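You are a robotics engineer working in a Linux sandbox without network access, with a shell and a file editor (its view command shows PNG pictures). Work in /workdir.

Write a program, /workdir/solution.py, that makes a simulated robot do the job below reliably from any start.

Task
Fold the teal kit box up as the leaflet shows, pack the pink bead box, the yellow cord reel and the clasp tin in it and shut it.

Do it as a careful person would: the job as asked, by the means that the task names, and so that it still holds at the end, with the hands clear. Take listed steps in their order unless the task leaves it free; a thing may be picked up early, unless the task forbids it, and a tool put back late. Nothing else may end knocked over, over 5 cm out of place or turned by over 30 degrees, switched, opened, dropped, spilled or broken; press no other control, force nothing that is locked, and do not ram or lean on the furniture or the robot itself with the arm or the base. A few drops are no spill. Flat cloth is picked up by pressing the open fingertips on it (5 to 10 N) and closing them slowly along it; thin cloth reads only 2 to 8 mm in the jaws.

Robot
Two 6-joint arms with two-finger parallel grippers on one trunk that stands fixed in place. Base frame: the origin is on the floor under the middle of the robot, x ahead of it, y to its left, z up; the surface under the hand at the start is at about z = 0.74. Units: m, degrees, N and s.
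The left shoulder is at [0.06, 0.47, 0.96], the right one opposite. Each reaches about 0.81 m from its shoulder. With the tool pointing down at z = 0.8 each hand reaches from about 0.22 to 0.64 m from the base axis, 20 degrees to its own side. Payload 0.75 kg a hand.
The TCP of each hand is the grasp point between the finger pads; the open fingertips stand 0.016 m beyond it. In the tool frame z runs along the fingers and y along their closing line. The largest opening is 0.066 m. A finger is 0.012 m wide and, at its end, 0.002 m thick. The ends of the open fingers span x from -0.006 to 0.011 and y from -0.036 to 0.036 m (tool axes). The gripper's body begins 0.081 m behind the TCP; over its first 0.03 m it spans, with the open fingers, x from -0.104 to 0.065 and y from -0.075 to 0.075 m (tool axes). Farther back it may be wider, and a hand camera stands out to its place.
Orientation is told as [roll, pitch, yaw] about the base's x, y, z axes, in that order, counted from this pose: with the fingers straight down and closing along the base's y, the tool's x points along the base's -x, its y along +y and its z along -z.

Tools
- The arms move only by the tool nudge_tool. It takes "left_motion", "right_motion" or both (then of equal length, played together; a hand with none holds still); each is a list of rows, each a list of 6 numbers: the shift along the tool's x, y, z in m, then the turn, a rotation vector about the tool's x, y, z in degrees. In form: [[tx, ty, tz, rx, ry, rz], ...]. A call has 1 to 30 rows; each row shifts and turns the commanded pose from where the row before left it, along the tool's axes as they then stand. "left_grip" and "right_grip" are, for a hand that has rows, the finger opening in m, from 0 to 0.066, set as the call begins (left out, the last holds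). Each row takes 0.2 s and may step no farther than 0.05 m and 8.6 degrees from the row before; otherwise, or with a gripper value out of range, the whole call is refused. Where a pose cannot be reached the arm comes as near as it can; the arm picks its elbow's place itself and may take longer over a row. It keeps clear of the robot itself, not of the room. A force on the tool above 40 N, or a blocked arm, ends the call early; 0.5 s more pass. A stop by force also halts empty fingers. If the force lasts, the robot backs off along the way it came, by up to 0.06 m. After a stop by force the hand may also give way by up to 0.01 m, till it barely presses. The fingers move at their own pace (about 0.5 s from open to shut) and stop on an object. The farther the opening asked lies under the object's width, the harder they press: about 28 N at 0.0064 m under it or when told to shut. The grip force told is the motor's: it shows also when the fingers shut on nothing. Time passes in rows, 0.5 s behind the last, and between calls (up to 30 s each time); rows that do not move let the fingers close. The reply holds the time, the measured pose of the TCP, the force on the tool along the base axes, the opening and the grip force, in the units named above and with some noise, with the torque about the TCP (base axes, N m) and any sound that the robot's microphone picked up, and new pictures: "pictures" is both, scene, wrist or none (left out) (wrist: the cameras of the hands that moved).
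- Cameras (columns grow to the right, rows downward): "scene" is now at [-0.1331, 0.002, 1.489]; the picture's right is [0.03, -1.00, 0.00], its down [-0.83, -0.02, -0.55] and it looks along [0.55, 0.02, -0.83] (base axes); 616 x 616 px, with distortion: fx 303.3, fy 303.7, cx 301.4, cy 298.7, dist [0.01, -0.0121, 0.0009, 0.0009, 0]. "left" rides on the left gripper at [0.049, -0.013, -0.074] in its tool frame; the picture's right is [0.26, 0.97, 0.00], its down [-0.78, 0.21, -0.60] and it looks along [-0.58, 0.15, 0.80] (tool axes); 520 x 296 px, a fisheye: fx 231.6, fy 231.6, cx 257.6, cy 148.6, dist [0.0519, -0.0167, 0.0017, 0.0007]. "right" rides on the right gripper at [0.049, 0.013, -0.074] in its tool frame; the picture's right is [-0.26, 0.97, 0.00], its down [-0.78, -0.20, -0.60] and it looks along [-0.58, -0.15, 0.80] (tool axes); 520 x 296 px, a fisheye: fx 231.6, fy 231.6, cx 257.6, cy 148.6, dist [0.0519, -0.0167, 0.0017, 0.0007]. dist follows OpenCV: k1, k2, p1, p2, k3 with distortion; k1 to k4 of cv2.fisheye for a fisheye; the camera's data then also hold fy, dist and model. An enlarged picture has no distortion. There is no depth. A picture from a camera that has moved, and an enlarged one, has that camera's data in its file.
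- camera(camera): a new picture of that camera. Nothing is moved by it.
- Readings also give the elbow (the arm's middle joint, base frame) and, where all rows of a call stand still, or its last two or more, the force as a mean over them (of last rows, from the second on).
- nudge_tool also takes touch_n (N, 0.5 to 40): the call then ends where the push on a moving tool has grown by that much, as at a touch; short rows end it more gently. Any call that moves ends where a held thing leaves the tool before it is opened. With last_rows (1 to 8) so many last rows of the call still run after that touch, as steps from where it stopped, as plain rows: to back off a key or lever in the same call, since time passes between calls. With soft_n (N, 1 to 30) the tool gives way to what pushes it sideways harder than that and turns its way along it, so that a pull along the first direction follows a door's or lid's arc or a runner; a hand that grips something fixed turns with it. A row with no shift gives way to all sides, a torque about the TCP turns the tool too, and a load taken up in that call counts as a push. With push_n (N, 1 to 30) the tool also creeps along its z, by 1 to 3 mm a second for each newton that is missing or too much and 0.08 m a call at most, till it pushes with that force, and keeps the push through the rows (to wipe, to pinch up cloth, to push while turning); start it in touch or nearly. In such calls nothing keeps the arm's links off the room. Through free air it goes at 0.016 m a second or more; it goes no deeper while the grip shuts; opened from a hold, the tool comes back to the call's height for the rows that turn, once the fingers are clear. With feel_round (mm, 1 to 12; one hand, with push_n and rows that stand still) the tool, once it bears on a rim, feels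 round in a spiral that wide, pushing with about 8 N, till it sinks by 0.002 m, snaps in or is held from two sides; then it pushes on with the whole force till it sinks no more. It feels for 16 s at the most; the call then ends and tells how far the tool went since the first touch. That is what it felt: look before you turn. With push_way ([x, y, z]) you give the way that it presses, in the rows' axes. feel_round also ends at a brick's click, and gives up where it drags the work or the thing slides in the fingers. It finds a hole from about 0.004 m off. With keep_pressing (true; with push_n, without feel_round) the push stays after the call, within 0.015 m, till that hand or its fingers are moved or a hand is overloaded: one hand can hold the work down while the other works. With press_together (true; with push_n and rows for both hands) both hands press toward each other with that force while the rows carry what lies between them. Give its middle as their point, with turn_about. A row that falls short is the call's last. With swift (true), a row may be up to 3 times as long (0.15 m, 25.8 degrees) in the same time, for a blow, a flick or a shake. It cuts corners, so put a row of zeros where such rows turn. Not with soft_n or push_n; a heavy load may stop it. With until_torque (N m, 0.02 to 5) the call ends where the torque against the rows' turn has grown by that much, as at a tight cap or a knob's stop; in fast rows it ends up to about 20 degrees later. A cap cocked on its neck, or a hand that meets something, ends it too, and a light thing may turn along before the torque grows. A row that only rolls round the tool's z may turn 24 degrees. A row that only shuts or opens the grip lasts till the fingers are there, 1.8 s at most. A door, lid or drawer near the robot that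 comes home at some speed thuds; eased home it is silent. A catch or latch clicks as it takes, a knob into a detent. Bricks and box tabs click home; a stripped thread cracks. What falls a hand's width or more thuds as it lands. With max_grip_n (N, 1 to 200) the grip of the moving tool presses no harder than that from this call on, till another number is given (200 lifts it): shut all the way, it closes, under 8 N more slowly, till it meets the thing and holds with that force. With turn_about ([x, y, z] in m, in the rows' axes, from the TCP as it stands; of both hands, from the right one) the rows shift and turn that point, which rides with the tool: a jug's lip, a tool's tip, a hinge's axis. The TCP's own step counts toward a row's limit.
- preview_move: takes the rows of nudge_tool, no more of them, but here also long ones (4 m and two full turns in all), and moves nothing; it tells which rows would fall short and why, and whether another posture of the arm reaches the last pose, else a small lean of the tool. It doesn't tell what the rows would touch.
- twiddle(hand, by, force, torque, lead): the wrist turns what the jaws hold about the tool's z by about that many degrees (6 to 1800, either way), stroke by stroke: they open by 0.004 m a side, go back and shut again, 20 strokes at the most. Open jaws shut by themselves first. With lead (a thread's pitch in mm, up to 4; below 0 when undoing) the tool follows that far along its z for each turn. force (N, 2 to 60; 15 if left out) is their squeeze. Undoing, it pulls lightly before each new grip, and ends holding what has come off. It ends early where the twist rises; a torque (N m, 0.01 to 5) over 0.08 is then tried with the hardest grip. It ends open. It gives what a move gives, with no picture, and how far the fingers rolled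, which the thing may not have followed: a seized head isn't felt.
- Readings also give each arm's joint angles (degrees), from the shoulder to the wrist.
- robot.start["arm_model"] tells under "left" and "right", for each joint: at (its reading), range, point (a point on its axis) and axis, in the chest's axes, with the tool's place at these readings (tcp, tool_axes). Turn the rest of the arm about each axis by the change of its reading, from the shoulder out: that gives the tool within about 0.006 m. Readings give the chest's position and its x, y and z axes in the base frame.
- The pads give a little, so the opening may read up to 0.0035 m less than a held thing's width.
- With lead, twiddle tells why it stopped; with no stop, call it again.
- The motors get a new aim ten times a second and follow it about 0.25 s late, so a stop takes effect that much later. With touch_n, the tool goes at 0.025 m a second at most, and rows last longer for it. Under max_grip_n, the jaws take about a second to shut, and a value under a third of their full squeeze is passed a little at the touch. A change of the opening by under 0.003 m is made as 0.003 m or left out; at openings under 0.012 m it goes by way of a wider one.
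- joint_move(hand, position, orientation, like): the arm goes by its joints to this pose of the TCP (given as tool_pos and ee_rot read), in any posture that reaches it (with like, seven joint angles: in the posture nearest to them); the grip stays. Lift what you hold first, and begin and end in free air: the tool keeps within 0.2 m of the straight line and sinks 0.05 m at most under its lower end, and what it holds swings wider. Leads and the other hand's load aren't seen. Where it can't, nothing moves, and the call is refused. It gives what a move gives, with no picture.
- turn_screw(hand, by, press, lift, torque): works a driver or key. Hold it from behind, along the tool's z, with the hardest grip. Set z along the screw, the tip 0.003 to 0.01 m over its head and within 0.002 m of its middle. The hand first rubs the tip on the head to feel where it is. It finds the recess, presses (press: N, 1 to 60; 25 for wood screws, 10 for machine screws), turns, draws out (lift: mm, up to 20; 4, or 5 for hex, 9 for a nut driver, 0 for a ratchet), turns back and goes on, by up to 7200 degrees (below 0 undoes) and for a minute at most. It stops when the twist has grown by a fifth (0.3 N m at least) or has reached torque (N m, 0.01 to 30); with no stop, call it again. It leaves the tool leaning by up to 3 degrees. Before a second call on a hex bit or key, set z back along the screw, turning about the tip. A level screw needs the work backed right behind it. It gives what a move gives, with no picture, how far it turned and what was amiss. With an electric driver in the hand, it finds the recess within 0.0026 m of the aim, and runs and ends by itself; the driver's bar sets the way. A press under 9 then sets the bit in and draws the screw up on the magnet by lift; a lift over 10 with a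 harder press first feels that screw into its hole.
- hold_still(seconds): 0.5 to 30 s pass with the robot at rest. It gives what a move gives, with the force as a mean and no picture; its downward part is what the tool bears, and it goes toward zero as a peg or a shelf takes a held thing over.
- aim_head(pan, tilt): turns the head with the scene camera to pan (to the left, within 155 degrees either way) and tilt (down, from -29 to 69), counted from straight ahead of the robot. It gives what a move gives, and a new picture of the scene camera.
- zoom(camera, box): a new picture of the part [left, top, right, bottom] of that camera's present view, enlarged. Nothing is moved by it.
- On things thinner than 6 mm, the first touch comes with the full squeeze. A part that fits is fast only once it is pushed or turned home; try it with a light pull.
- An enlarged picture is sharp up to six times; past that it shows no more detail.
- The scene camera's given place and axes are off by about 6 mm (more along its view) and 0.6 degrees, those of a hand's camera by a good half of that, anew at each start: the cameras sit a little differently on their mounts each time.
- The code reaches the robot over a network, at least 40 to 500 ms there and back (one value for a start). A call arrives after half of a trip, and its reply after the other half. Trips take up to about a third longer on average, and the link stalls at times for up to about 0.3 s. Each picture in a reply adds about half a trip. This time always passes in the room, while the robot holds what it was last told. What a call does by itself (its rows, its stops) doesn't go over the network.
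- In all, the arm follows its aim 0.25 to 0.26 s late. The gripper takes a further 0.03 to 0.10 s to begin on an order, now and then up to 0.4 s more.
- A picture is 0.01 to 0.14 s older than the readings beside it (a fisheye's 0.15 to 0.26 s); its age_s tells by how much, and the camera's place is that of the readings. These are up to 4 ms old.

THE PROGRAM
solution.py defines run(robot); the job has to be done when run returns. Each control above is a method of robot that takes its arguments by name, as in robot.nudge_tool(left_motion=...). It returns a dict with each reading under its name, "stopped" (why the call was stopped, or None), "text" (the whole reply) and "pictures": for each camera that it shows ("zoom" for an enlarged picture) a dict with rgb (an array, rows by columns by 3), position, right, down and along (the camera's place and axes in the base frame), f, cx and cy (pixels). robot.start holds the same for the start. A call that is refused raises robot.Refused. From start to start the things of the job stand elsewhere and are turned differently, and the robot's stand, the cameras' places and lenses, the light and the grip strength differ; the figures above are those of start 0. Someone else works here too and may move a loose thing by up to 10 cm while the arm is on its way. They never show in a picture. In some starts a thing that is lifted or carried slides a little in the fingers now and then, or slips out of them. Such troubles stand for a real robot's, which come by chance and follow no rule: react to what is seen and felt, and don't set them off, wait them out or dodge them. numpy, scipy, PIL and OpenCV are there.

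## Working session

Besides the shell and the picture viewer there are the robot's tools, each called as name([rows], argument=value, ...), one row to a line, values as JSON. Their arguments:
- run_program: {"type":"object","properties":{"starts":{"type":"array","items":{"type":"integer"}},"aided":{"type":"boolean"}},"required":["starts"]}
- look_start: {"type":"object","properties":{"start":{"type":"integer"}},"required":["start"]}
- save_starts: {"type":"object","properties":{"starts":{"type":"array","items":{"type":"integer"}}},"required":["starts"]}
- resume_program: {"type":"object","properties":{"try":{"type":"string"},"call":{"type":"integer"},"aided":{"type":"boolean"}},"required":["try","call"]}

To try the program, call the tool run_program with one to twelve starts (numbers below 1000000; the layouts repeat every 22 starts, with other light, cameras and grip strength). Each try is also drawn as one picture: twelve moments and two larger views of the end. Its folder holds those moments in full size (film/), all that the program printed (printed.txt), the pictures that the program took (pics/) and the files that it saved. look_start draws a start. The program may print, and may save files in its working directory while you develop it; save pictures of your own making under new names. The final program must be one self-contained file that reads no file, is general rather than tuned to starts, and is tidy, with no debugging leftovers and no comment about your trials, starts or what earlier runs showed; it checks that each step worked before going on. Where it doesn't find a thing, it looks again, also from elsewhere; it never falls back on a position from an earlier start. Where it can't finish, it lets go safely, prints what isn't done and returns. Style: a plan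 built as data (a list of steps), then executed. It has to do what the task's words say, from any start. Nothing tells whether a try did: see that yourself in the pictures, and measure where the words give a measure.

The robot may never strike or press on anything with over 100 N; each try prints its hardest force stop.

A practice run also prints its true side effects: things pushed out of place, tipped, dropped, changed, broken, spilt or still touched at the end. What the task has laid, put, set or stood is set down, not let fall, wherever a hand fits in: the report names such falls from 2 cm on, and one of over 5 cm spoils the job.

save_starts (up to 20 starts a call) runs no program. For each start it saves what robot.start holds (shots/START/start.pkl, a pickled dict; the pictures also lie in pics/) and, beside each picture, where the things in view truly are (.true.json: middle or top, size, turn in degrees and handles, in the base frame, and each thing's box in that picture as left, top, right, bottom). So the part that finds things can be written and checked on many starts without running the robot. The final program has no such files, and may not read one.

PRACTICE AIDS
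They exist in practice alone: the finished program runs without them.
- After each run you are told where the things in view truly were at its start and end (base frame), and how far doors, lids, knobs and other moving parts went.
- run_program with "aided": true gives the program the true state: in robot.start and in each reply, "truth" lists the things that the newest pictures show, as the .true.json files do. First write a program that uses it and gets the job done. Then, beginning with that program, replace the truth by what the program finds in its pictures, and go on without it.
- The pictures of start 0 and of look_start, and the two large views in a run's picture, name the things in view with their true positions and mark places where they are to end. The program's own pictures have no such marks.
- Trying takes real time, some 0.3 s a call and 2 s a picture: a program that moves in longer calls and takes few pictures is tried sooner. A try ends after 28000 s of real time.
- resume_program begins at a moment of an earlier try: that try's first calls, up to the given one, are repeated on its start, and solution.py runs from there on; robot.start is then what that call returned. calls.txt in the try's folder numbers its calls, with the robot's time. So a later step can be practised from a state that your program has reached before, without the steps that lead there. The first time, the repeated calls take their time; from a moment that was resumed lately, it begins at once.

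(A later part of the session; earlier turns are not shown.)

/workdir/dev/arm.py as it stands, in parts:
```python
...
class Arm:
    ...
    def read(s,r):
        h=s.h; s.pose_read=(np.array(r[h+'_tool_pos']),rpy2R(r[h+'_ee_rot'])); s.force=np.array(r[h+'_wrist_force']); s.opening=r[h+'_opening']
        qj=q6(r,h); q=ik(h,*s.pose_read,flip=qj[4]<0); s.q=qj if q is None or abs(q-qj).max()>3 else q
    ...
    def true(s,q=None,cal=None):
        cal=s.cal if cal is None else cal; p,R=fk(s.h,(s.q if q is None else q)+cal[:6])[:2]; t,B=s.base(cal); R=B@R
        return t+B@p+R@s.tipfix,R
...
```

```bash
cd /workdir; cat dev/arm.py; cat dev/fold.py; cat dev/vis.py; cat solution.py
```

```text
from vis import *
TIPX,TIPZ=0.004,0.016
class Arm:
    def __init__(s,h,r):
        s.h=h; s.cal=np.zeros(18); s.tipfix=np.zeros(3)
        s.up=np.array([.15,.6,.5,.5,.2,.5]); s.dn=np.array([-.2,-1.8,-.45,-.4,-.4,-.5])
        s.read(r); s.cmd=s.pose_read; s.qc=s.q.copy(); s.qd=s.q.copy(); s.off=np.zeros(6); s.way=np.zeros(6); s.grip=r[h+'_opening']
    def read(s,r):
        h=s.h; s.pose_read=(np.array(r[h+'_tool_pos']),rpy2R(r[h+'_ee_rot'])); s.force=np.array(r[h+'_wrist_force']); s.opening=r[h+'_opening']
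        qj=q6(r,h); q=ik(h,*s.pose_read,flip=qj[4]<0); s.q=qj if q is None or abs(q-qj).max()>3 else q
    def base(s,cal):
        S=np.array([.06,-.47*SG[s.h],.96]); B=Rot.from_rotvec(cal[15:18],degrees=True).as_matrix(); return S-B@S+cal[12:15]/1000,B
    def true(s,q=None,cal=None):
        cal=s.cal if cal is None else cal; p,R=fk(s.h,(s.q if q is None else q)+cal[:6])[:2]; t,B=s.base(cal); R=B@R
        return t+B@p+R@s.tipfix,R
    def solve(s,pose):
        t,B=s.base(s.cal); q=ik(s.h,B.T@(pose[0]-pose[1]@s.tipfix-t),B.T@pose[1])
        if q is None: raise ValueError('out of reach %s %s'%(s.h,pose[0]))
        return q-s.cal[:6]
    def point(s,off): p,R=s.true(); return p+R@off
    def aim(s,q,extra=0):
        d=q-s.qd; mv=abs(d)>0.04
        s.way=np.where(mv,np.sign(d),s.way); s.qd=np.where(mv,q,s.qd)
        s.off=np.where(mv,np.where(d>0,s.up,s.dn),s.off)
        return s.qd+s.off+extra
    def learn(s,q0):
        lag=s.qc-s.q; ok=(s.q-q0)*s.way>0.15
        s.up=np.where(ok&(s.way>0),np.clip(lag,-.5,2.5),s.up); s.dn=np.where(ok&(s.way<0),np.clip(lag,-3,.5),s.dn)
        s.dn=np.minimum(s.dn,s.up); s.off=lag; s.qd=s.q.copy()
def interp(a,b,n):
    rv=Rot.from_matrix(a[1].T@b[1]).as_rotvec()
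    return [(a[0]+(b[0]-a[0])*k/n, a[1]@Rot.from_rotvec(rv*k/n).as_matrix()) for k in range(1,n+1)]
def count(a,b,step,turn):
    return max(1,int(np.ceil(np.linalg.norm(b[0]-a[0])/step)),int(np.ceil(np.degrees(Rot.from_matrix(a[1].T@b[1]).magnitude())/turn)))
def tip(P,R,off): return (np.array(P,float)-R@np.array(off),R)
class Rig:
    def __init__(s,robot):
        s.r=robot; s.last=robot.start; s.arm={h:Arm(h,robot.start) for h in SG}; s.hist=[]; s.t0=time.time(); s.state={}
        s.cam=robot.start['pictures'].get('scene') or robot.camera(camera='scene')['pictures']['scene']
        if robot.start['t']>0:
            for f in sorted(glob.glob('/workdir/runs/*/rig.pkl'))[::-1]:
                H=pickle.load(open(f,'rb')); m=[i for i,e in enumerate(H) if e['r']['t']<=robot.start['t']+1e-6]
                if m and all(np.allclose(H[m[-1]]['r'][h+'_tool_pos'],robot.start[h+'_tool_pos'],atol=1.5e-3) for h in SG) and robot.start['t']-H[m[-1]]['r']['t']<3:
                    s.hist=H[:m[-1]+1]; s.arm,s.state=pickle.loads(s.hist[-1]['arm']); log('resumed from',f); break
            else: log('NO RESUME STATE')
    def rec(s):
        s.hist.append({'arm':pickle.dumps((s.arm,s.state)),'r':{k:v for k,v in s.last.items() if k!='pictures'}}); pickle.dump(s.hist,open('rig.pkl','wb'))
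    def send(s,qs,grips={},**kw):
        """qs: hand -> list of commanded joint vectors"""
        n=max(len(v) for v in qs.values()); P={h:[s.arm[h].cmd]+[fk(h,q)[:2] for q in v+[v[-1]]*(n-len(v))] for h,v in qs.items()}
        seq={h:[] for h in qs}
        for i in range(n):
            m=max(count(P[h][i],P[h][i+1],.049,8.5) for h in qs)
            for h in qs: seq[h]+=interp(P[h][i],P[h][i+1],m)
        n=len(seq[h])
        for i in range(0,n,30):
            a={}
            for h in qs:
                A=s.arm[h]; rows=[]
                for p,R in seq[h][i:i+30]:
                    rows.append([float(x) for x in(*(A.cmd[1].T@(p-A.cmd[0])),*Rot.from_matrix(A.cmd[1].T@R).as_rotvec(degrees=True))]); A.cmd=(p,R)
                a[h+'_motion']=rows
                if grips.get(h) is not None: a[h+'_grip']=A.grip=grips[h]
            s.last=s.r.nudge_tool(**a,**(kw if i+30>=n else {k:v for k,v in kw.items() if k!='pictures'}))
            if s.last['stopped']: break
        for h in qs: s.arm[h].qc=qs[h][-1]
        for A in s.arm.values(): A.read(s.last)
        if s.last['stopped']:
            for h in qs: A=s.arm[h]; A.cmd=A.pose_read; A.qc=A.q.copy(); A.qd=A.q.copy(); A.off=A.off*0
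        ex=[l for l in s.last['text'].split('\n') if not l.startswith(('t:','left_','right_','chest','head','left joints','right joints'))]
        if ex: log('    ',ex)
    def path(s,paths,grips={},free=True,hold=1,extra={},**kw):
        q0={h:s.arm[h].q for h in paths}; qs={}
        for h,p in paths.items():
            A=s.arm[h]; qs[h]=[A.aim(A.solve(x),extra.get(h,0)) for x in p]; qs[h]+=qs[h][-1:]*hold; A.goal=p[-1]
        s.send(qs,grips,**kw)
        if free:
            for h in paths: s.arm[h].learn(q0[h])
        s.rec(); return s.last
    def go(s,left=None,right=None,lg=None,rg=None,step=.03,turn=7,**kw):
        t={h:(np.array(v[0],float),v[1]) for h,v in(('left',left),('right',right)) if v is not None}
        a={h:s.arm[h].true(s.arm[h].qd) for h in t}; n=max(count(a[h],t[h],step,turn) for h in t)
        return s.path({h:interp(a[h],t[h],n) for h in t},{'left':lg,'right':rg},**kw)
    def via(s,h,poses,grip=None,step=.03,turn=7,**kw):
        for attempt in range(3):
            A=s.arm[h]; a=A.true(A.qd); P=[]
            if attempt:
                k=min(range(len(Q)),key=lambda i:np.linalg.norm(Q[i][0]-a[0])+.002*np.degrees(Rot.from_matrix(Q[i][1].T@a[1]).magnitude())); poses=Q[min(k+1,len(Q)-1):]
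            for p in poses: P+=interp(a,p,count(a,p,step,turn)); a=p
            r=s.path({h:P},{h:grip},**kw); Q=P
            if not r['stopped'] or 'left the tool' not in r['stopped']: return r
    def place(s,tol=.001,**kw):
        s.go(**kw)
        for i in range(3):
            if all(np.linalg.norm(s.arm[h].true()[0]-kw[h][0])<tol for h in SG if h in kw): break
            s.go(**kw)
    def show(s,tag,h,off=(0,0,0),org=(0,0,.74)):
        A=s.arm[h]; g=A.goal[0]+A.goal[1]@off; p=A.point(off)
        log(f"{tag:10s} #{s.r._n} {h[0]} p={((p-org)*1000).round(1)} e={((p-g)*1000).round(1)} F={A.force} lag={(A.qc-A.q).round(1)}",angles(s.last))
    def zoom(s,p,half=50):
        u,v=proj(s.cam,p)[0]; return s.r.zoom(camera='scene',box=[int(u-half),int(v-half),int(u+half),int(v+half)])
def offline_cal(st,h):
    out=[o for o in pickle.load(open(f'/workdir/tmp/cal{st}.pkl','rb')) if o[0]==h and o[4]>.8]; rows=[]
    for _,r,cmd,tp,good,D,uv in out:
        A=Arm(h,r); p,R=A.pose_read; c=r['pictures'][h]; rows.append((A.q,R.T@(c['position']-p),R.T@camR(c),tp))
    def res(x):
        e=[]
        for q,cp,cR,tp in rows:
            p,R=A.true(q,x); P=p+R@(cp+x[6:9]/1000); Q=R@Rot.from_rotvec(x[9:12],degrees=True).as_matrix()@cR; off=-cR.T@cp
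            e.append(np.r_[((P+Q@off)-(tp[0]+tp[1]@off))*1000,Rot.from_matrix(Q@tp[1].T).as_rotvec(degrees=True)*3])
        return np.r_[np.ravel(e),x*np.r_[[.2]*6,[.3]*3,[2]*3,[.1]*3,[1]*3]]
    return least_squares(res,np.zeros(18),loss='soft_l1').x
KP=np.array([2.7,5.5,3.5,.35,1.,.35])
def wrench_offset(A,F,off):
    R=A.true()[1]; w=np.r_[F,np.cross(R@off,F)]; return jac(A.h,A.q).T@w/KP
class Box:
    def __init__(s,r):
        T={t['name']:t for t in r['truth']}; t=T['teal kit box']; s.c=np.array([*t['centre'][:2],.74]); s.R=rot([0,0,1],t['yaw']-180)
    def __call__(s,X,Y,Z): return s.c+s.R@np.array([X,Y,Z])/1000
def setup8(b):
    if b.hist: return
    cal=pickle.load(open('/workdir/tmp/c8.pkl','rb'))
    for h in SG: b.arm[h].cal=cal[h]
    b.arm['right'].tipfix=np.array([0.0003,0.0008,-0.001]); b.arm['left'].tipfix=np.array([0.0012,0.002,0.001])
def touch(b,h,P,R,off,force,grip=None):
    A=b.arm[h]; P=np.array(P,float); b.go(**{h:tip(P+[0,0,.012],R,off),h[0]+'g':grip}); 
    b.go(**{h:tip(P+[0,0,.005],R,off)},step=.003); f0=A.force[2]
    b.go(**{h:tip(P+[0,0,-.002],R,off)},step=.002,free=False)
    b.show('touch',h,off)
    if force: b.go(**{h:A.goal},free=False,extra={h:wrench_offset(A,[0,0,-force],off)},hold=2); b.show('press',h,off)
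TC=np.array([TIPX,0,TIPZ]); TM=np.array([TIPX,-.033,TIPZ]); TP=np.array([TIPX,.033,TIPZ])
def fpath(b,h,pts,R,off,**kw):
    """pts: list of (point, force[, R])"""
    A=b.arm[h]; qs=[]
    for it in pts:
        P,F=it[:2]; Q=it[2] if len(it)>2 else R; A.goal=tip(P,Q,off); q=A.solve(A.goal); F=np.array(F,float)
        qs.append(A.aim(q,jac(h,q).T@np.r_[F,np.cross(Q@off,F)]/KP))
    b.send({h:qs},**kw); b.rec(); return b.last
from arm import *
PIV={'':(0,0),' right side':(-86.6,0),' left side':(86.6,0),' front wall':(0,86.6),' back wall':(0,-86.6)}
class Box:
    def __init__(s,b):
        s.b=b; s.a=None; s.update()
    def update(s):
        r=s.b.r.camera(camera='scene'); s.r=r; T={t['name'][12:]:t for t in r['truth'] if t['name'].startswith('teal kit box')}; s.T=T
        P=dict(PIV)
        if abs(T.get(' back wall',{}).get('now',0))<3:
            P[' lid']=(0,-139.8)
            if abs(T.get(' lid',{}).get('now',0))<3: P[' lid flap']=(0,-303)
        k=[n for n in P if n in T]; X=np.array([P[n] for n in k])/1000; Y=np.array([T[n].get('pivot',T[n]['centre'])[:2] for n in k])
        if len(k)<2: log('no truth'); return
        x=X-X.mean(0); y=Y-Y.mean(0); s.a=np.degrees(np.arctan2((x[:,0]*y[:,1]-x[:,1]*y[:,0]).sum(),(x*y).sum())); s.R=rot([0,0,1],s.a); s.c=np.r_[Y.mean(0)-s.R[:2,:2]@X.mean(0),.74]
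        log('box',(s.c[:2]*1000).round(1),round(s.a,1),len(k),angles(r))
    def __call__(s,X,Y,Z): return s.c+s.R@np.array([X,Y,Z])/1000
    def d(s,X,Y,Z=0): return s.R@unit([X,Y,Z])
def best_roll(A,poses_for):
    out=[]
    for sg in(1,-1):
        try: Q=np.array([A.solve(p) for p in poses_for(sg)])
        except ValueError: continue
        out.append((abs(Q[:,5]).max()+5*max(0,20-Q[:,4].min()),sg))
    return min(out)[1]
class Hinge:
    """tool poses in the plane across a crease; s outward from the hinge, z up (mm); a = lean towards the parent"""
    def __init__(s,b,h,H,u,sg=None):
        s.b,s.h,s.A,s.H,s.u=b,h,b.arm[h],H,u
        if sg is None:
            def poses(sg): s.sg=sg; return [s.pose(0,0,a,60) for a in(0,20,45)]
            sg=best_roll(s.A,poses)
        s.sg=sg
    def R(s,a): a=np.radians(a); return frame(s.u*np.sin(a)-np.array([0,0,np.cos(a)]),-s.sg*s.u)
    def off(s,w): return np.array([TIPX,s.sg*w/2000,TIPZ])
    def pose(s,x,z,a,w): return tip(s.H+s.u*x/1000+[0,0,z/1000],s.R(a),s.off(w))
    def go(s,x,z,a,w,grip=None,**kw): return s.b.go(**{s.h:s.pose(x,z,a,w),s.h[0]+'g':None if grip is None else grip/1000},**kw)
    def place(s,x,z,a,w,**kw): return s.b.place(**{s.h:s.pose(x,z,a,w)},**kw)
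    def show(s,tag):
        A=s.A; w=A.opening*1000; f=lambda p:np.array([(p-s.H)@s.u,p[2]-s.H[2]]).round(4)*1000; R=A.true()[1]; v=np.cross([0,0,1],s.u)
        log(f"{tag:9s} #{s.b.r._n} f1={f(A.point(s.off(w)))} f2={f(A.point(s.off(-w)))} v={(A.point(s.off(w))-s.H)@v*1000:.1f} a={np.degrees(np.arctan2(R[:,2]@s.u,-R[2,2])):.1f} w={w:.1f} S={s.b.last[s.h+'_finger_force']} F={np.array([A.force@s.u,A.force@v,A.force[2]]).round(1)}",angles(s.b.last))
    @property
    def w(s): return s.A.opening*1000

def sc(a): return np.sin(np.radians(a)),np.cos(np.radians(a))
def hvia(G,pts,grip=None,**kw):
    kw.setdefault('free',False); return G.b.via(G.h,[G.pose(*p) for p in pts],None if grip is None else grip/1000,**kw)
def lift(b,B,h,X,Y,u,L,d=2,S=12,depth=10,a=50,sg=None):
    G=Hinge(b,h,B(X,Y,0),B.d(*u),sg); w=min(66,L+d+4); log('--- lift',X,Y,G.sg)
    G.go(-d,80,-2,w,w); G.place(-d,12,-2,w)
    hvia(G,[(-d,3-depth,-2,w)],step=.003); G.show('press')
    hvia(G,[(-d,3-depth,-2,w)],0,max_grip_n=S,hold=5); G.show('squeeze')
    w2=G.w; x=-d+(w-w2)/2
    hvia(G,[(x,3-depth,k,w2) for k in np.linspace(-2,a,11)[1:]],pictures='wrist',hold=0); G.show('lean')
    hvia(G,[(x,12,a,w2),(x,12,a,w2),(x,45,10,w2)],w2+8); G.show('open'); return G.sg
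def over(b,B,h,X,Y,u,L,th,lean=48,flat=0,S=20,sg=None,keep=False):
    G=Hinge(b,h,B(X,Y,0),B.d(*u),sg); s,c=sc(th); c=L*c+1.5*s; hh=L*s; w=c+8; log('--- over',X,Y,G.sg)
    G.go(-2,45,0,w,w); G.place(-2,12,0,w)
    hvia(G,[(-2,2,0,w)],step=.003); G.show('down')
    top=L-hh+1
    hvia(G,[(-2,2,0,w)],0,max_grip_n=S,hold=3); G.show('squeeze')
    hvia(G,[(0,top-1,0,0)],step=.004); G.show('raise')
    if keep: return G
    r=G.A.point(G.off(0))[2]*1000-740; r=max(r,top); P=lambda t,r=r:(r*sc(t)[1]+1.5*sc(t)[0],r*sc(t)[0]-1.5*sc(t)[1]+1.5)
    hvia(G,[(-r*sc(a)[0],r*sc(a)[1]-2,a,0) for a in np.linspace(0,lean,9)[1:]],pictures='wrist'); G.show('lean')
    if flat:
        hvia(G,[(*P(92+lean),25,-16)],16,pictures='wrist',step=.004); G.show('A')
        hvia(G,[(*P(150),12,-30),(*P(160),0,-30)],30,pictures='wrist',step=.004); G.show('B')
        for z in flat: hvia(G,[(-r+1,z,0,-30)],pictures='wrist',step=.004); G.show('C')
        hvia(G,[(*P(130),0,-30),(*P(95),0,-30),(8,L+15,0,-30)],pictures='wrist',step=.01); G.show('up')
    else:
        hvia(G,[(-r*sc(a)[0],r*sc(a)[1],a,0) for a in np.linspace(lean,-10,8)[1:]])
        hvia(G,[(r*sc(10)[0],r,-10,0)]*2+[(10,L+15,0,0)],30,pictures='wrist'); G.show('up')
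    hvia(G,[(0,100,0,0)],free=True); return G.sg
def drag(b,B,pts,goal):
    """pts: hand -> (X,Y); goal=(x,y,yaw)"""
    def poses(c,a,z):
        Rb=rot([0,0,1],a); out={}
        for h,(X,Y) in pts.items():
            P=np.r_[c,.74+z/1000]+Rb@[X/1000,Y/1000,0]; d=unit(np.r_[P[:2]-[.06,-.47*SG[h]],0]); out[h]=tip(P,frame(d*.25-[0,0,1],np.cross([0,0,1],d)),TC)
        return out
    c=B.c[:2]; b.go(**poses(c,B.a,60),lg=0,rg=0); b.place(**poses(c,B.a,12),tol=.002); b.go(**poses(c,B.a,-11),step=.004,free=False)
    b.go(**poses(np.array(goal[:2]),goal[2],-11),step=.008,free=False)
    for h in pts: b.show('drag',h,TC)
    b.go(**poses(np.array(goal[:2]),goal[2],60),free=False); B.update()
def park(b,h):
    b.go(**{h:([.30,-.30*SG[h],.93],R0)})
def reach_R(h,P,tilt=.25,y=None):
    d=unit(np.r_[P[:2]-[.06,-.47*SG[h]],0]); return frame(d*tilt-[0,0,1],np.cross([0,0,1],d) if y is None else y)
def hold(b,h,P,R=None,depth=14):
    R=reach_R(h,P) if R is None else R; Z=np.array([0,0,.001])
    b.go(**{h:tip(P+80*Z,R,TC),h[0]+'g':0}); b.place(**{h:tip(P+12*Z,R,TC)},tol=.003); b.go(**{h:tip(P-depth*Z,R,TC)},step=.005,free=False); b.show('hold',h,TC,P)
def unhold(b,h,up=.09):
    A=b.arm[h]; p,R=A.true(); b.go(**{h:(p+[0,0,up],R)},free=False)

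def ear(b,B,h,sx,sy,side=73,tilt=30,r=38,depth=14,wend=15):
    """sx,sy: corner signs"""
    A=b.arm[h]; log('--- ear',sx,sy); s,c=sc(tilt); z=B.d(0,-sy*s,-c); zt=51*sc(side)[0]+1.5-depth; x0=86.6+(zt-1.5)*sc(side)[1]/sc(side)[0]
    def pose(sg,u,v,zz,w): return tip(B(sx*(x0-u),sy*(83.2+v),zz),frame(z,B.d(-sx*sg,0)),[TIPX,sg*w/2000,TIPZ])
    sg=best_roll(A,lambda sg:[pose(sg,0,r,zt,66),pose(sg,r,-r,zt,66)]); P=lambda *a:pose(sg,*a)
    def arc(t):
        s,c=sc(t); k=np.interp(t,[0,60,90,120],[9,9,7,5]); return P(r*s-k*c,r*c+k*s,zt,66)
    def show(tag):
        p=B.R.T@(A.point([TIPX,sg*A.opening/2,TIPZ])-B.c)*1000; log(tag,'#%d'%b.r._n,'u,v,z',np.array([x0-sx*p[0],sy*p[1]-83.2,p[2]]).round(1),round(A.opening*1000,1),A.force,angles(b.last))
    b.via(h,[P(-22,r,100,66)],.066); b.place(**{h:P(-22,r,zt,66)},tol=.002); show('at')
    for seg in((0,20,40,60),(75,90),(105,120)):
        b.via(h,[arc(t) for t in seg],step=.008,free=False,pictures='wrist'); show('t%d'%seg[-1])
    for w in(40,26,wend):
        b.via(h,[P(w-1.5,-np.sqrt(max(r*r-(w-3)**2,400)),zt,w)],w/1000,step=.006,free=False,pictures='wrist',max_grip_n=200); show('w%d'%w)
    b.via(h,[P(44,-r,zt,66),P(44,-r,zt,66),P(44,-r,100,66)],.066,pictures='wrist',free=False); show('up')
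from lib import *
from scipy.optimize import least_squares
from scipy import ndimage
TABLE=0.74; TH=0.003
HALF=[(0,197.2),(31,197.2),(32.5,200.4),(61.5,200.4),(63,197.2),(81,197.2),(84,146.3),(84,139.5),(87.3,139.5),(89.5,139.5),(89.5,142.7),(126.5,142.7),(137.6,123.5),(137.6,83.2),(139.8,83.2),
(139.8,-83.2),(137.6,-83.2),(137.6,-123.5),(126.5,-142.7),(89.5,-142.7),(87.3,-139.8),(82,-139.8),(82,-145.6),(89.5,-147.2),(96.5,-151.3),(108,-163.5),(116.5,-176.5),(126.4,-194),(126.4,-278),(82,-296.4),(82,-303),(77.5,-303),(65,-348),(0,-348)]
OUTLINE=np.array(HALF[1:-1]+[(-x,y) for x,y in HALF[-2:0:-1]])/1000
SLOTS=[np.array([(s*29.5,78),(s*66,78),(s*66,82.6),(s*29.5,82.6)])/1000 for s in(1,-1)]
RES=0.0005; ORG=np.array([-0.25,-0.45])
def _sdf():
    m=np.zeros((1500*2,1000*2),'u1')
    cv2.fillPoly(m,[np.round(((OUTLINE-ORG)/RES*2)*16).astype('i4')],1,shift=4)
    for s in SLOTS: cv2.fillPoly(m,[np.round(((s-ORG)/RES*2)*16).astype('i4')],0,shift=4)
    d=cv2.distanceTransform(1-m,cv2.DIST_L2,0)-cv2.distanceTransform(m,cv2.DIST_L2,0)
    return cv2.GaussianBlur(d,(0,0),1.5)[::2,::2]*RES/2+RES/4
SDF=_sdf()
def sdf(xy): return ndimage.map_coordinates(SDF,[(xy[:,1]-ORG[1])/RES,(xy[:,0]-ORG[0])/RES],order=1,mode='nearest')
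def camR(c): return np.column_stack([c['right'],c['down'],c['along']])
def rays(c,uv):
    uv=np.asarray(uv,float).reshape(-1,2); K=np.array([[c['f'],0,c['cx']],[0,c.get('fy',c['f']),c['cy']],[0,0,1]])
    n=(uv-K[:2,2])/[K[0,0],K[1,1]]
    if c.get('model')=='fisheye':
        td=np.maximum(np.linalg.norm(n,axis=1),1e-9); t=td.copy(); k=c['dist']
        for _ in range(8): t=td/(1+k[0]*t**2+k[1]*t**4+k[2]*t**6+k[3]*t**8)
        return np.column_stack([n*(np.sin(t)/td)[:,None],np.cos(t)])
    if c.get('model')=='radial': n=cv2.undistortPoints(uv[:,None],K,np.array(c['dist']))[:,0]
    d=np.column_stack([n,np.ones(len(n))]); return d/np.linalg.norm(d,axis=1)[:,None]
def proj(c,P,pose=None):
    p,R=pose or (c['position'],camR(c)); Q=(np.asarray(P,float).reshape(-1,3)-p)@R
    if c.get('model')=='fisheye':
        r=np.maximum(np.hypot(Q[:,0],Q[:,1]),1e-9); t=np.arctan2(r,Q[:,2]); k=c['dist']
        n=Q[:,:2]*(t*(1+k[0]*t**2+k[1]*t**4+k[2]*t**6+k[3]*t**8)/r)[:,None]
    else:
        n=Q[:,:2]/Q[:,2:]
        if c.get('model')=='radial':
            k=c['dist']; r2=(n**2).sum(1); x,y=n.T; g=1+k[0]*r2+k[1]*r2**2+k[4]*r2**3
            n=np.column_stack([x*g+2*k[2]*x*y+k[3]*(r2+2*x*x),y*g+k[2]*(r2+2*y*y)+2*k[3]*x*y])
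    return n*[c['f'],c.get('fy',c['f'])]+[c['cx'],c['cy']]
def tealness(rgb):
    f=cv2.GaussianBlur(rgb.astype('f4'),(0,0),0.8); r,g,b=f[...,0],f[...,1],f[...,2]
    return (np.minimum(g,b)-r)/(np.maximum(g,b)+25)
def contour(rgb,gap=3):
    """sub-pixel points where teal card meets a brighter ground, with outward normals"""
    t=tealness(rgb); red=cv2.GaussianBlur(rgb[...,0].astype('f4'),(0,0),0.8)
    gx=cv2.Sobel(red,cv2.CV_32F,1,0)/8; gy=cv2.Sobel(red,cv2.CV_32F,0,1)/8; g=np.hypot(gx,gy)
    v,u=np.nonzero(g>5); n=np.column_stack([gx[v,u],gy[v,u]])/g[v,u][:,None]; p=np.column_stack([u,v]).astype(float)
    at=lambda im,d: ndimage.map_coordinates(im,(p+d*n).T[::-1],order=1,mode='nearest')
    a,b,c=at(g,-1),g[v,u],at(g,1)
    ok=(b>=a)&(b>c)&(np.maximum(at(t,-gap),at(t,-2*gap))>0.22)&(at(t,gap)<0.12)&(at(red,gap)>at(red,-gap)+35)&(at(red,gap)>70)
    p=p+n*(0.5*(a-c)/np.minimum(a-2*b+c,-1e-6))[:,None]
    return p[ok],n[ok]
def on_plane(p,d,z):
    s=(z-p[2])/np.minimum(d[:,2],-0.05); return p+d*s[:,None],s
def blank_res(pose,D,Dn,box):
    """distance of contour rays from the outline as an angle; box=(x,y,heading of front)"""
    p,R=pose; d=D@R.T; a=box[2]; M=np.array([[np.sin(a),np.cos(a)],[-np.cos(a),np.sin(a)]])
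    P,s=on_plane(p,d,TABLE+TH); Q,_=on_plane(p,d,TABLE)
    e=np.minimum(sdf((P[:,:2]-box[:2])@M),sdf((Q[:,:2]-box[:2])@M))
    return e/s
def perturb(pose,x): return pose[0]+x[:3],Rot.from_rotvec(x[3:6]).as_matrix()@pose[1]
import sys; sys.path.insert(0,'/workdir/dev')
from fold import *
def run(robot):
    b=Rig(robot); setup8(b); B=Box(b); rng=np.random.default_rng(1); D=[]
    for h in SG:
        A=b.arm[h]; p=np.array([.33,-.25*SG[h],.95]); r=robot.joint_move(hand=h,position=[float(x) for x in p],orientation=[0,0,0]); b.last=r; A.read(r); A.cmd=(p,R0); A.qc=ik(h,p,R0); A.qd=A.q.copy(); log(r['text'][-300:],A.qc-A.q)
    for P,tilt in(({'right':B(-100,-335,0),'left':B(-110,175,0)},0),({'right':B(110,-335,0),'left':B(110,175,0)},.3)):
        R={h:reach_R(h,P[h],tilt,[0,1,0]) for h in SG}; Z=np.array([0,0,.001])
        b.go(**{h:tip(P[h]+60*Z,R[h],TC) for h in SG},lg=0,rg=0); b.go(**{h:tip(P[h]+10*Z,R[h],TC) for h in SG},pictures='wrist')
        def rec(k): D.append({h:(k,b.arm[h].qc,b.arm[h].q,np.r_[b.last.get(h+'_mean force',b.last[h+'_wrist_force']),b.last[h+'_ft_torque']],b.last['pictures'].get(h),b.arm[h].true()) for h in SG})
        rec('free'); b.go(**{h:tip(P[h]-1*Z,R[h],TC) for h in SG},step=.004,free=False,pictures='wrist'); rec('touch'); q0={h:b.arm[h].qc for h in SG}
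        for i in range(26):
            o=np.array([0,1.4,.5,0,0,0])*min(1,(i+1)/3)+(i>2)*rng.uniform(-1,1,6)*[.7,.6,.7,1.5,1.,.5]
            b.send({h:[q0[h]+o]*4 for h in SG},pictures='wrist' if i%2==0 else 'none'); rec('press')
        for h in SG: b.arm[h].qd=b.arm[h].q.copy()
        b.go(**{h:tip(P[h]+60*Z,R[h],TC) for h in SG})
    B.update(); pickle.dump(D,open('press.pkl','wb'))
```

View /workdir/start0/pics/000_scene.png

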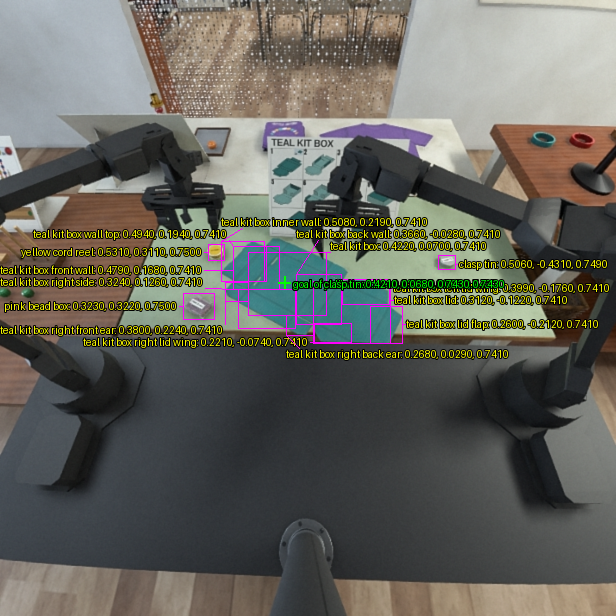

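```bash
cd /workdir; cat dev/l dev/m.py; ls runs pics tmp shots/8 shots/8/pics 2>/dev/null; python3 -c "
import json,glob
for f in glob.glob('shots/8/pics/*scene*.true.json'):
    print(open(f).read()[:6000])
"
```

```text
#!/bin/bash
cat $(ls -d /workdir/runs/${1}* | tail -1)/log.txt
#!/usr/bin/env python3
# montage of the newest run: m.py [pattern] [cols] [scale] [first] [count]
import sys,glob,cv2,numpy as np,os
d=os.environ.get('RUN') or sorted(glob.glob('/workdir/runs/*'))[-1]
if not os.path.isdir(d): d=glob.glob('/workdir/runs/%s*'%d)[0]
pat=sys.argv[1] if len(sys.argv)>1 else 'zoom'
cols=int(sys.argv[2]) if len(sys.argv)>2 else 3
sc=float(sys.argv[3]) if len(sys.argv)>3 else 0.7
f=sorted(sum([glob.glob(d+'/pics/*%s*.png'%p) for p in pat.split(',')],[]))
if len(sys.argv)>4: f=f[int(sys.argv[4]):]
if len(sys.argv)>5: f=f[:int(sys.argv[5])]
ims=[]
for p in f:
    im=cv2.imread(p); im=cv2.resize(im,None,fx=sc,fy=sc,interpolation=cv2.INTER_AREA); cv2.putText(im,os.path.basename(p)[:-4],(4,16),0,.5,(0,255,255),1); ims.append(im)
H=max(i.shape[0] for i in ims);W=max(i.shape[1] for i in ims)
ims=[np.pad(i,((0,H-i.shape[0]),(0,W-i.shape[1]),(0,0))) for i in ims]
while len(ims)%cols: ims.append(ims[0]*0)
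cv2.imwrite('/workdir/tmp/a.png',np.vstack([np.hstack(ims[i:i+cols]) for i in range(0,len(ims),cols)])); print(d,len(f))
pics:

runs:
003_start0
004_start8
005_start8
006_start8
007_start14
007_start8
008_start8
009_start8
010_start8
011_start8
012_start8
013_start8
014_start8
015_start8
016_start8
017_start8
018_start8
019_start8
020_start8
021_start14
021_start8
022_start8

shots/8:
pics
start.pkl

shots/8/pics:
000_left.json
000_left.png
000_left.true.json
000_right.json
000_right.png
000_right.true.json
000_scene.json
000_scene.png
000_scene.true.json

tmp:
a.png
b.png
c8.pkl
cal1.py
cal14.pkl
cal2.py
cal8.pkl
fing.py
kp.py
n.py
ortho.npy
ortho.py
ov.py
ov0.png
ov1.png
pr.py
shape.py
sid.py
sid2.py
sid3.py
top.py
{"time_s": 0.0, "things": [{"name": "teal kit box", "centre": [0.446, 0.062, 0.741], "size": [0.173, 0.173, 0.003], "yaw": 180.0, "tilt": 0, "foot_top_z": [0.74, 0.743], "box": [281, 299, 342, 350]}, {"name": "pink bead box", "centre": [0.488, 0.357, 0.75], "size": [0.07, 0.048, 0.02], "yaw": -105.0, "tilt": 0, "foot_top_z": [0.74, 0.76], "box": [212, 292, 239, 312]}, {"name": "teal kit box inside", "top": [0.446, 0.06, 0.743], "size": [0.146, 0.136], "yaw": 180.0}, {"name": "yellow cord reel", "centre": [0.666, 0.228, 0.75], "size": [0.05, 0.05, 0.019], "yaw": 134.0, "tilt": 0, "foot_top_z": [0.74, 0.759], "box": [267, 262, 281, 275]}, {"name": "clasp tin", "centre": [0.611, -0.292, 0.749], "size": [0.046, 0.046, 0.018], "yaw": 34.0, "tilt": 0, "foot_top_z": [0.74, 0.758]}, {"name": "teal kit box right lid wing", "centre": [0.344, -0.163, 0.741], "handles": [[0.327, -0.175, 0.741]], "moves": "turns", "axis": [0.0, 1.0, 0.0], "pivot": [0.364, -0.16, 0.741], "now": 0.0, "shut_open": [90.0, 0.0], "box": [361, 350, 414, 370]}, {"name": "teal kit box right back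 ear", "centre": [0.333, -0.051, 0.741], "handles": [[0.338, -0.073, 0.741]], "moves": "turns", "axis": [-1.0, 0.0, 0.0], "pivot": [0.333, -0.021, 0.741], "now": 0.0, "shut_open": [90.0, 0.0], "box": [338, 350, 360, 367]}, {"name": "teal kit box lid", "centre": [0.446, -0.16, 0.741], "moves": "turns", "axis": [-1.0, 0.0, 0.0], "pivot": [0.446, -0.078, 0.741], "now": 0.0, "shut_open": [90.0, 0.0], "box": [358, 307, 417, 357]}, {"name": "teal kit box back wall", "centre": [0.446, -0.052, 0.741], "moves": "turns", "axis": [-1.0, 0.0, 0.0], "pivot": [0.446, -0.025, 0.741], "now": -0.0, "shut_open": [90.0, 0.0], "box": [340, 304, 359, 352]}, {"name": "teal kit box right front ear", "centre": [0.333, 0.174, 0.741], "handles": [[0.338, 0.197, 0.741]], "moves": "turns", "axis": [1.0, 0.0, 0.0], "pivot": [0.333, 0.145, 0.741], "now": -0.0, "shut_open": [90.0, 0.0], "box": [260, 341, 282, 358]}, {"name": "teal kit box wall top", "centre": [0.446, 0.205, 0.741], "moves": "turns", "axis": [1.0, 0.0, 0.0], "pivot": [0.446, 0.201, 0.741], "now": -0.0, "shut_open": [90.0, 0.0], "box": [261, 298, 274, 341]}, {"name": "teal kit box inner wall", "centre": [0.446, 0.234, 0.741], "handles": [[0.446, 0.252, 0.741]], "moves": "turns", "axis": [1.0, 0.0, 0.0], "pivot": [0.446, 0.208, 0.741], "now": -0.0, "shut_open": [90.0, 0.0], "box": [245, 297, 273, 341]}, {"name": "teal kit box front wall", "centre": [0.446, 0.175, 0.741], "moves": "turns", "axis": [1.0, 0.0, 0.0], "pivot": [0.446, 0.148, 0.741], "now": -0.0, "shut_open": [90.0, 0.0], "box": [263, 297, 290, 343]}, {"name": "teal kit box lid flap", "centre": [0.446, -0.263, 0.741], "handles": [[0.446, -0.278, 0.741]], "moves": "turns", "axis": [-1.0, 0.0, 0.0], "pivot": [0.446, -0.241, 0.741], "now": 0.0, "shut_open": [90.0, 0.0], "box": [410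, 313, 431, 356]}, {"name": "teal kit box right side", "centre": [0.333, 0.062, 0.741], "moves": "turns", "axis": [0.0, 1.0, 0.0], "pivot": [0.36, 0.062, 0.741], "now": -0.0, "shut_open": [90.0, 0.0], "box": [279, 343, 339, 366]}, {"name": "teal kit box left lid wing", "centre": [0.549, -0.163, 0.741], "handles": [[0.565, -0.175, 0.741]], "moves": "turns", "axis": [0.0, -1.0, 0.0], "pivot": [0.528, -0.16, 0.741], "now": 0.0, "shut_open": [90.0, 0.0], "box": [361, 299, 408, 311]}]}
```

```bash
cd /workdir; cat tmp/sid3.py; cat tmp/cal2.py; cat runs/022_start8/log.txt | cut -c1-700 | head -5; head -8 runs/022_start8/calls.txt | cut -c1-200
```

```text
import sys; sys.path.insert(0,'/workdir/dev'); sys.path.insert(0,'/workdir/tmp')
from sid import *
cols=[]
for st,h,n,x in((14,'left',999,[4.27,-1.29,5.94,-0.64,-1.07,0.06]),(8,'left',110,[3.99,-2.66,4.6,-0.56,-0.75,0.01]),(8,'right',110,[1.73,2.89,2.91,0.89,-0.6,0.07])):
    x=np.array(x); D=[d[h] for d in pickle.load(open(f'/workdir/runs/021_start{st}/sysid.pkl','rb'))][:n]
    P=[fk(h,d[3])[:2] for d in D]; q=np.array([d[4] for d in D]); dq=np.array([d[4]-d[2] for d in D]); G=np.array([grav(h,d[4],0) for d in D])
    L=np.zeros((len(D),6)); L[:,1]=-G[:,1,1]*.7-G[:,1,2]*.3; L[:,2]=-G[:,2,1]*.7-G[:,2,2]*.3; L[:,3]=-G[:,3,2]; L[:,4]=-G[:,4,2]
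    B=Rot.from_rotvec(x[3:6],degrees=True).as_matrix(); c=P[0][0]; lag=np.array([ik(h,c+B@(p-c)+x[:3]/1000,B@R) for p,R in P])-q
    T=np.array([-jac(h,d[4]).T@d[5] for d in D]); print(st,h); ims=[]
    for j in range(6):
        A=np.column_stack([lag[:,j],L[:,j],np.ones(len(D))]); k=np.linalg.lstsq(A,T[:,j],rcond=None)[0]; print(j+1,k.round(2),'res',(T[:,j]-A@k).std().round(2),'tot',T[:,j].std().round(2))
        C=[(200,200,200) if abs(v)<.08 else (0,0,255) if v>0 else (255,0,0) for v in dq[:,j]]
        ims.append(plot(lag[:,j]+[0,3.3,1.5,1.2,.8,0][j]*L[:,j],T[:,j],C,f'{st}{h[0]} j{j+1}',H=170))
    cols.append(np.vstack(ims))
cv2.imwrite('/workdir/tmp/a.png',np.hstack(cols))
import sys; sys.path.insert(0,'/workdir/dev')
from vis import *
np.set_printoptions(precision=2)
def grav(h,q):
    # gravity torque of links with nominal masses
    def U(q):
        p,R,E,W=fk(h,q); S=np.array([0,0,.96])
        return 9.81*(0.8*(0.3*.96+.7*E[2])+0.85*(E[2]+W[2])/2+0.7*(W+0.1*R[:,2]-0.015*R[:,0])[2])
    return np.array([(U(q+np.eye(6)[i]*.01)-U(q))/np.radians(.01) for i in range(6)])
for st in (8,14):
  out=pickle.load(open(f'tmp/cal{st}.pkl','rb'))
  for h in('left','right'):
    O=[o for o in out if o[0]==h]; rows=[]
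    for _,r,cmd,tp,good,D,uv in O:
        p=np.array(r[h+'_tool_pos']); R=rpy2R(r[h+'_ee_rot']); q=ik(h,p,R); c=r['pictures'][h]
        if good<.8: continue
        rows.append((q,ik(h,*cmd)-q,grav(h,q),R.T@(c['position']-p),R.T@camR(c),tp))
    print(st,h,len(rows),'cam',rows[0][3]*1000, 'lag range',np.array([r[1] for r in rows]).min(0),np.array([r[1] for r in rows]).max(0))
    def res(x,use):
        x=x*use; e=[]
        for q,lag,g,cp,cR,tp in rows:
            dq=x[:6]+x[18:24]*g/np.array([1,6,3,.5,.5,1])+x[24:30]*np.sign(g)
            p,R=fk(h,q+dq)[:2]; S=np.array([.06,-.47*SG[h],.96]); B=Rot.from_rotvec(x[15:18],degrees=True).as_matrix()
            p=S+B@(p-S)+x[12:15]/1000; R=B@R
            P=p+R@(cp+x[6:9]/1000); Q=R@Rot.from_rotvec(x[9:12],degrees=True).as_matrix()@cR
            off=-cR.T@cp
            e.append(np.r_[((P+Q@off)-(tp[0]+tp[1]@off))*1000,Rot.from_matrix(Q@tp[1].T).as_rotvec(degrees=True)*3])
        return np.array(e)
    for name,sets in (('joint',[0]),('j+cam',[0,1]),('j+cam+base',[0,1,2]),('j+cam+flex',[0,1,3]),('j+cam+base+flex',[0,1,2,3]),('all',[0,1,2,3,4])):
        use=np.zeros(30)
        for k in sets: use[k*6:k*6+6]=1
        o=least_squares(lambda x:np.r_[res(x,use).ravel(),x*.1],np.zeros(30),loss='soft_l1',f_scale=1)
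        e=res(o.x,use); print('  %-16s'%name,np.median(abs(e),0)*1.48/[1,1,1,3,3,3],*([o.x[k*6:k*6+6] for k in sets] if name in('j+cam','j+cam+base+flex') else []))
box [446.1  61.8] -0.0 6 
torque: [-0.04, 0.02, 0.0]
right_opening: 0.066
right_finger_force: 0.0
right_joint angles: [52.0, 17.2, 0.0, 76.5, 0.0, 87.0, 51.9]
1 0.2 s camera
2 2.1 s joint_move
3 3.9 s joint_move
4 6.0 s nudge_tool
5 7.5 s nudge_tool
6 9.7 s nudge_tool
7 11.9 s nudge_tool
8 14.1 s nudge_tool
```

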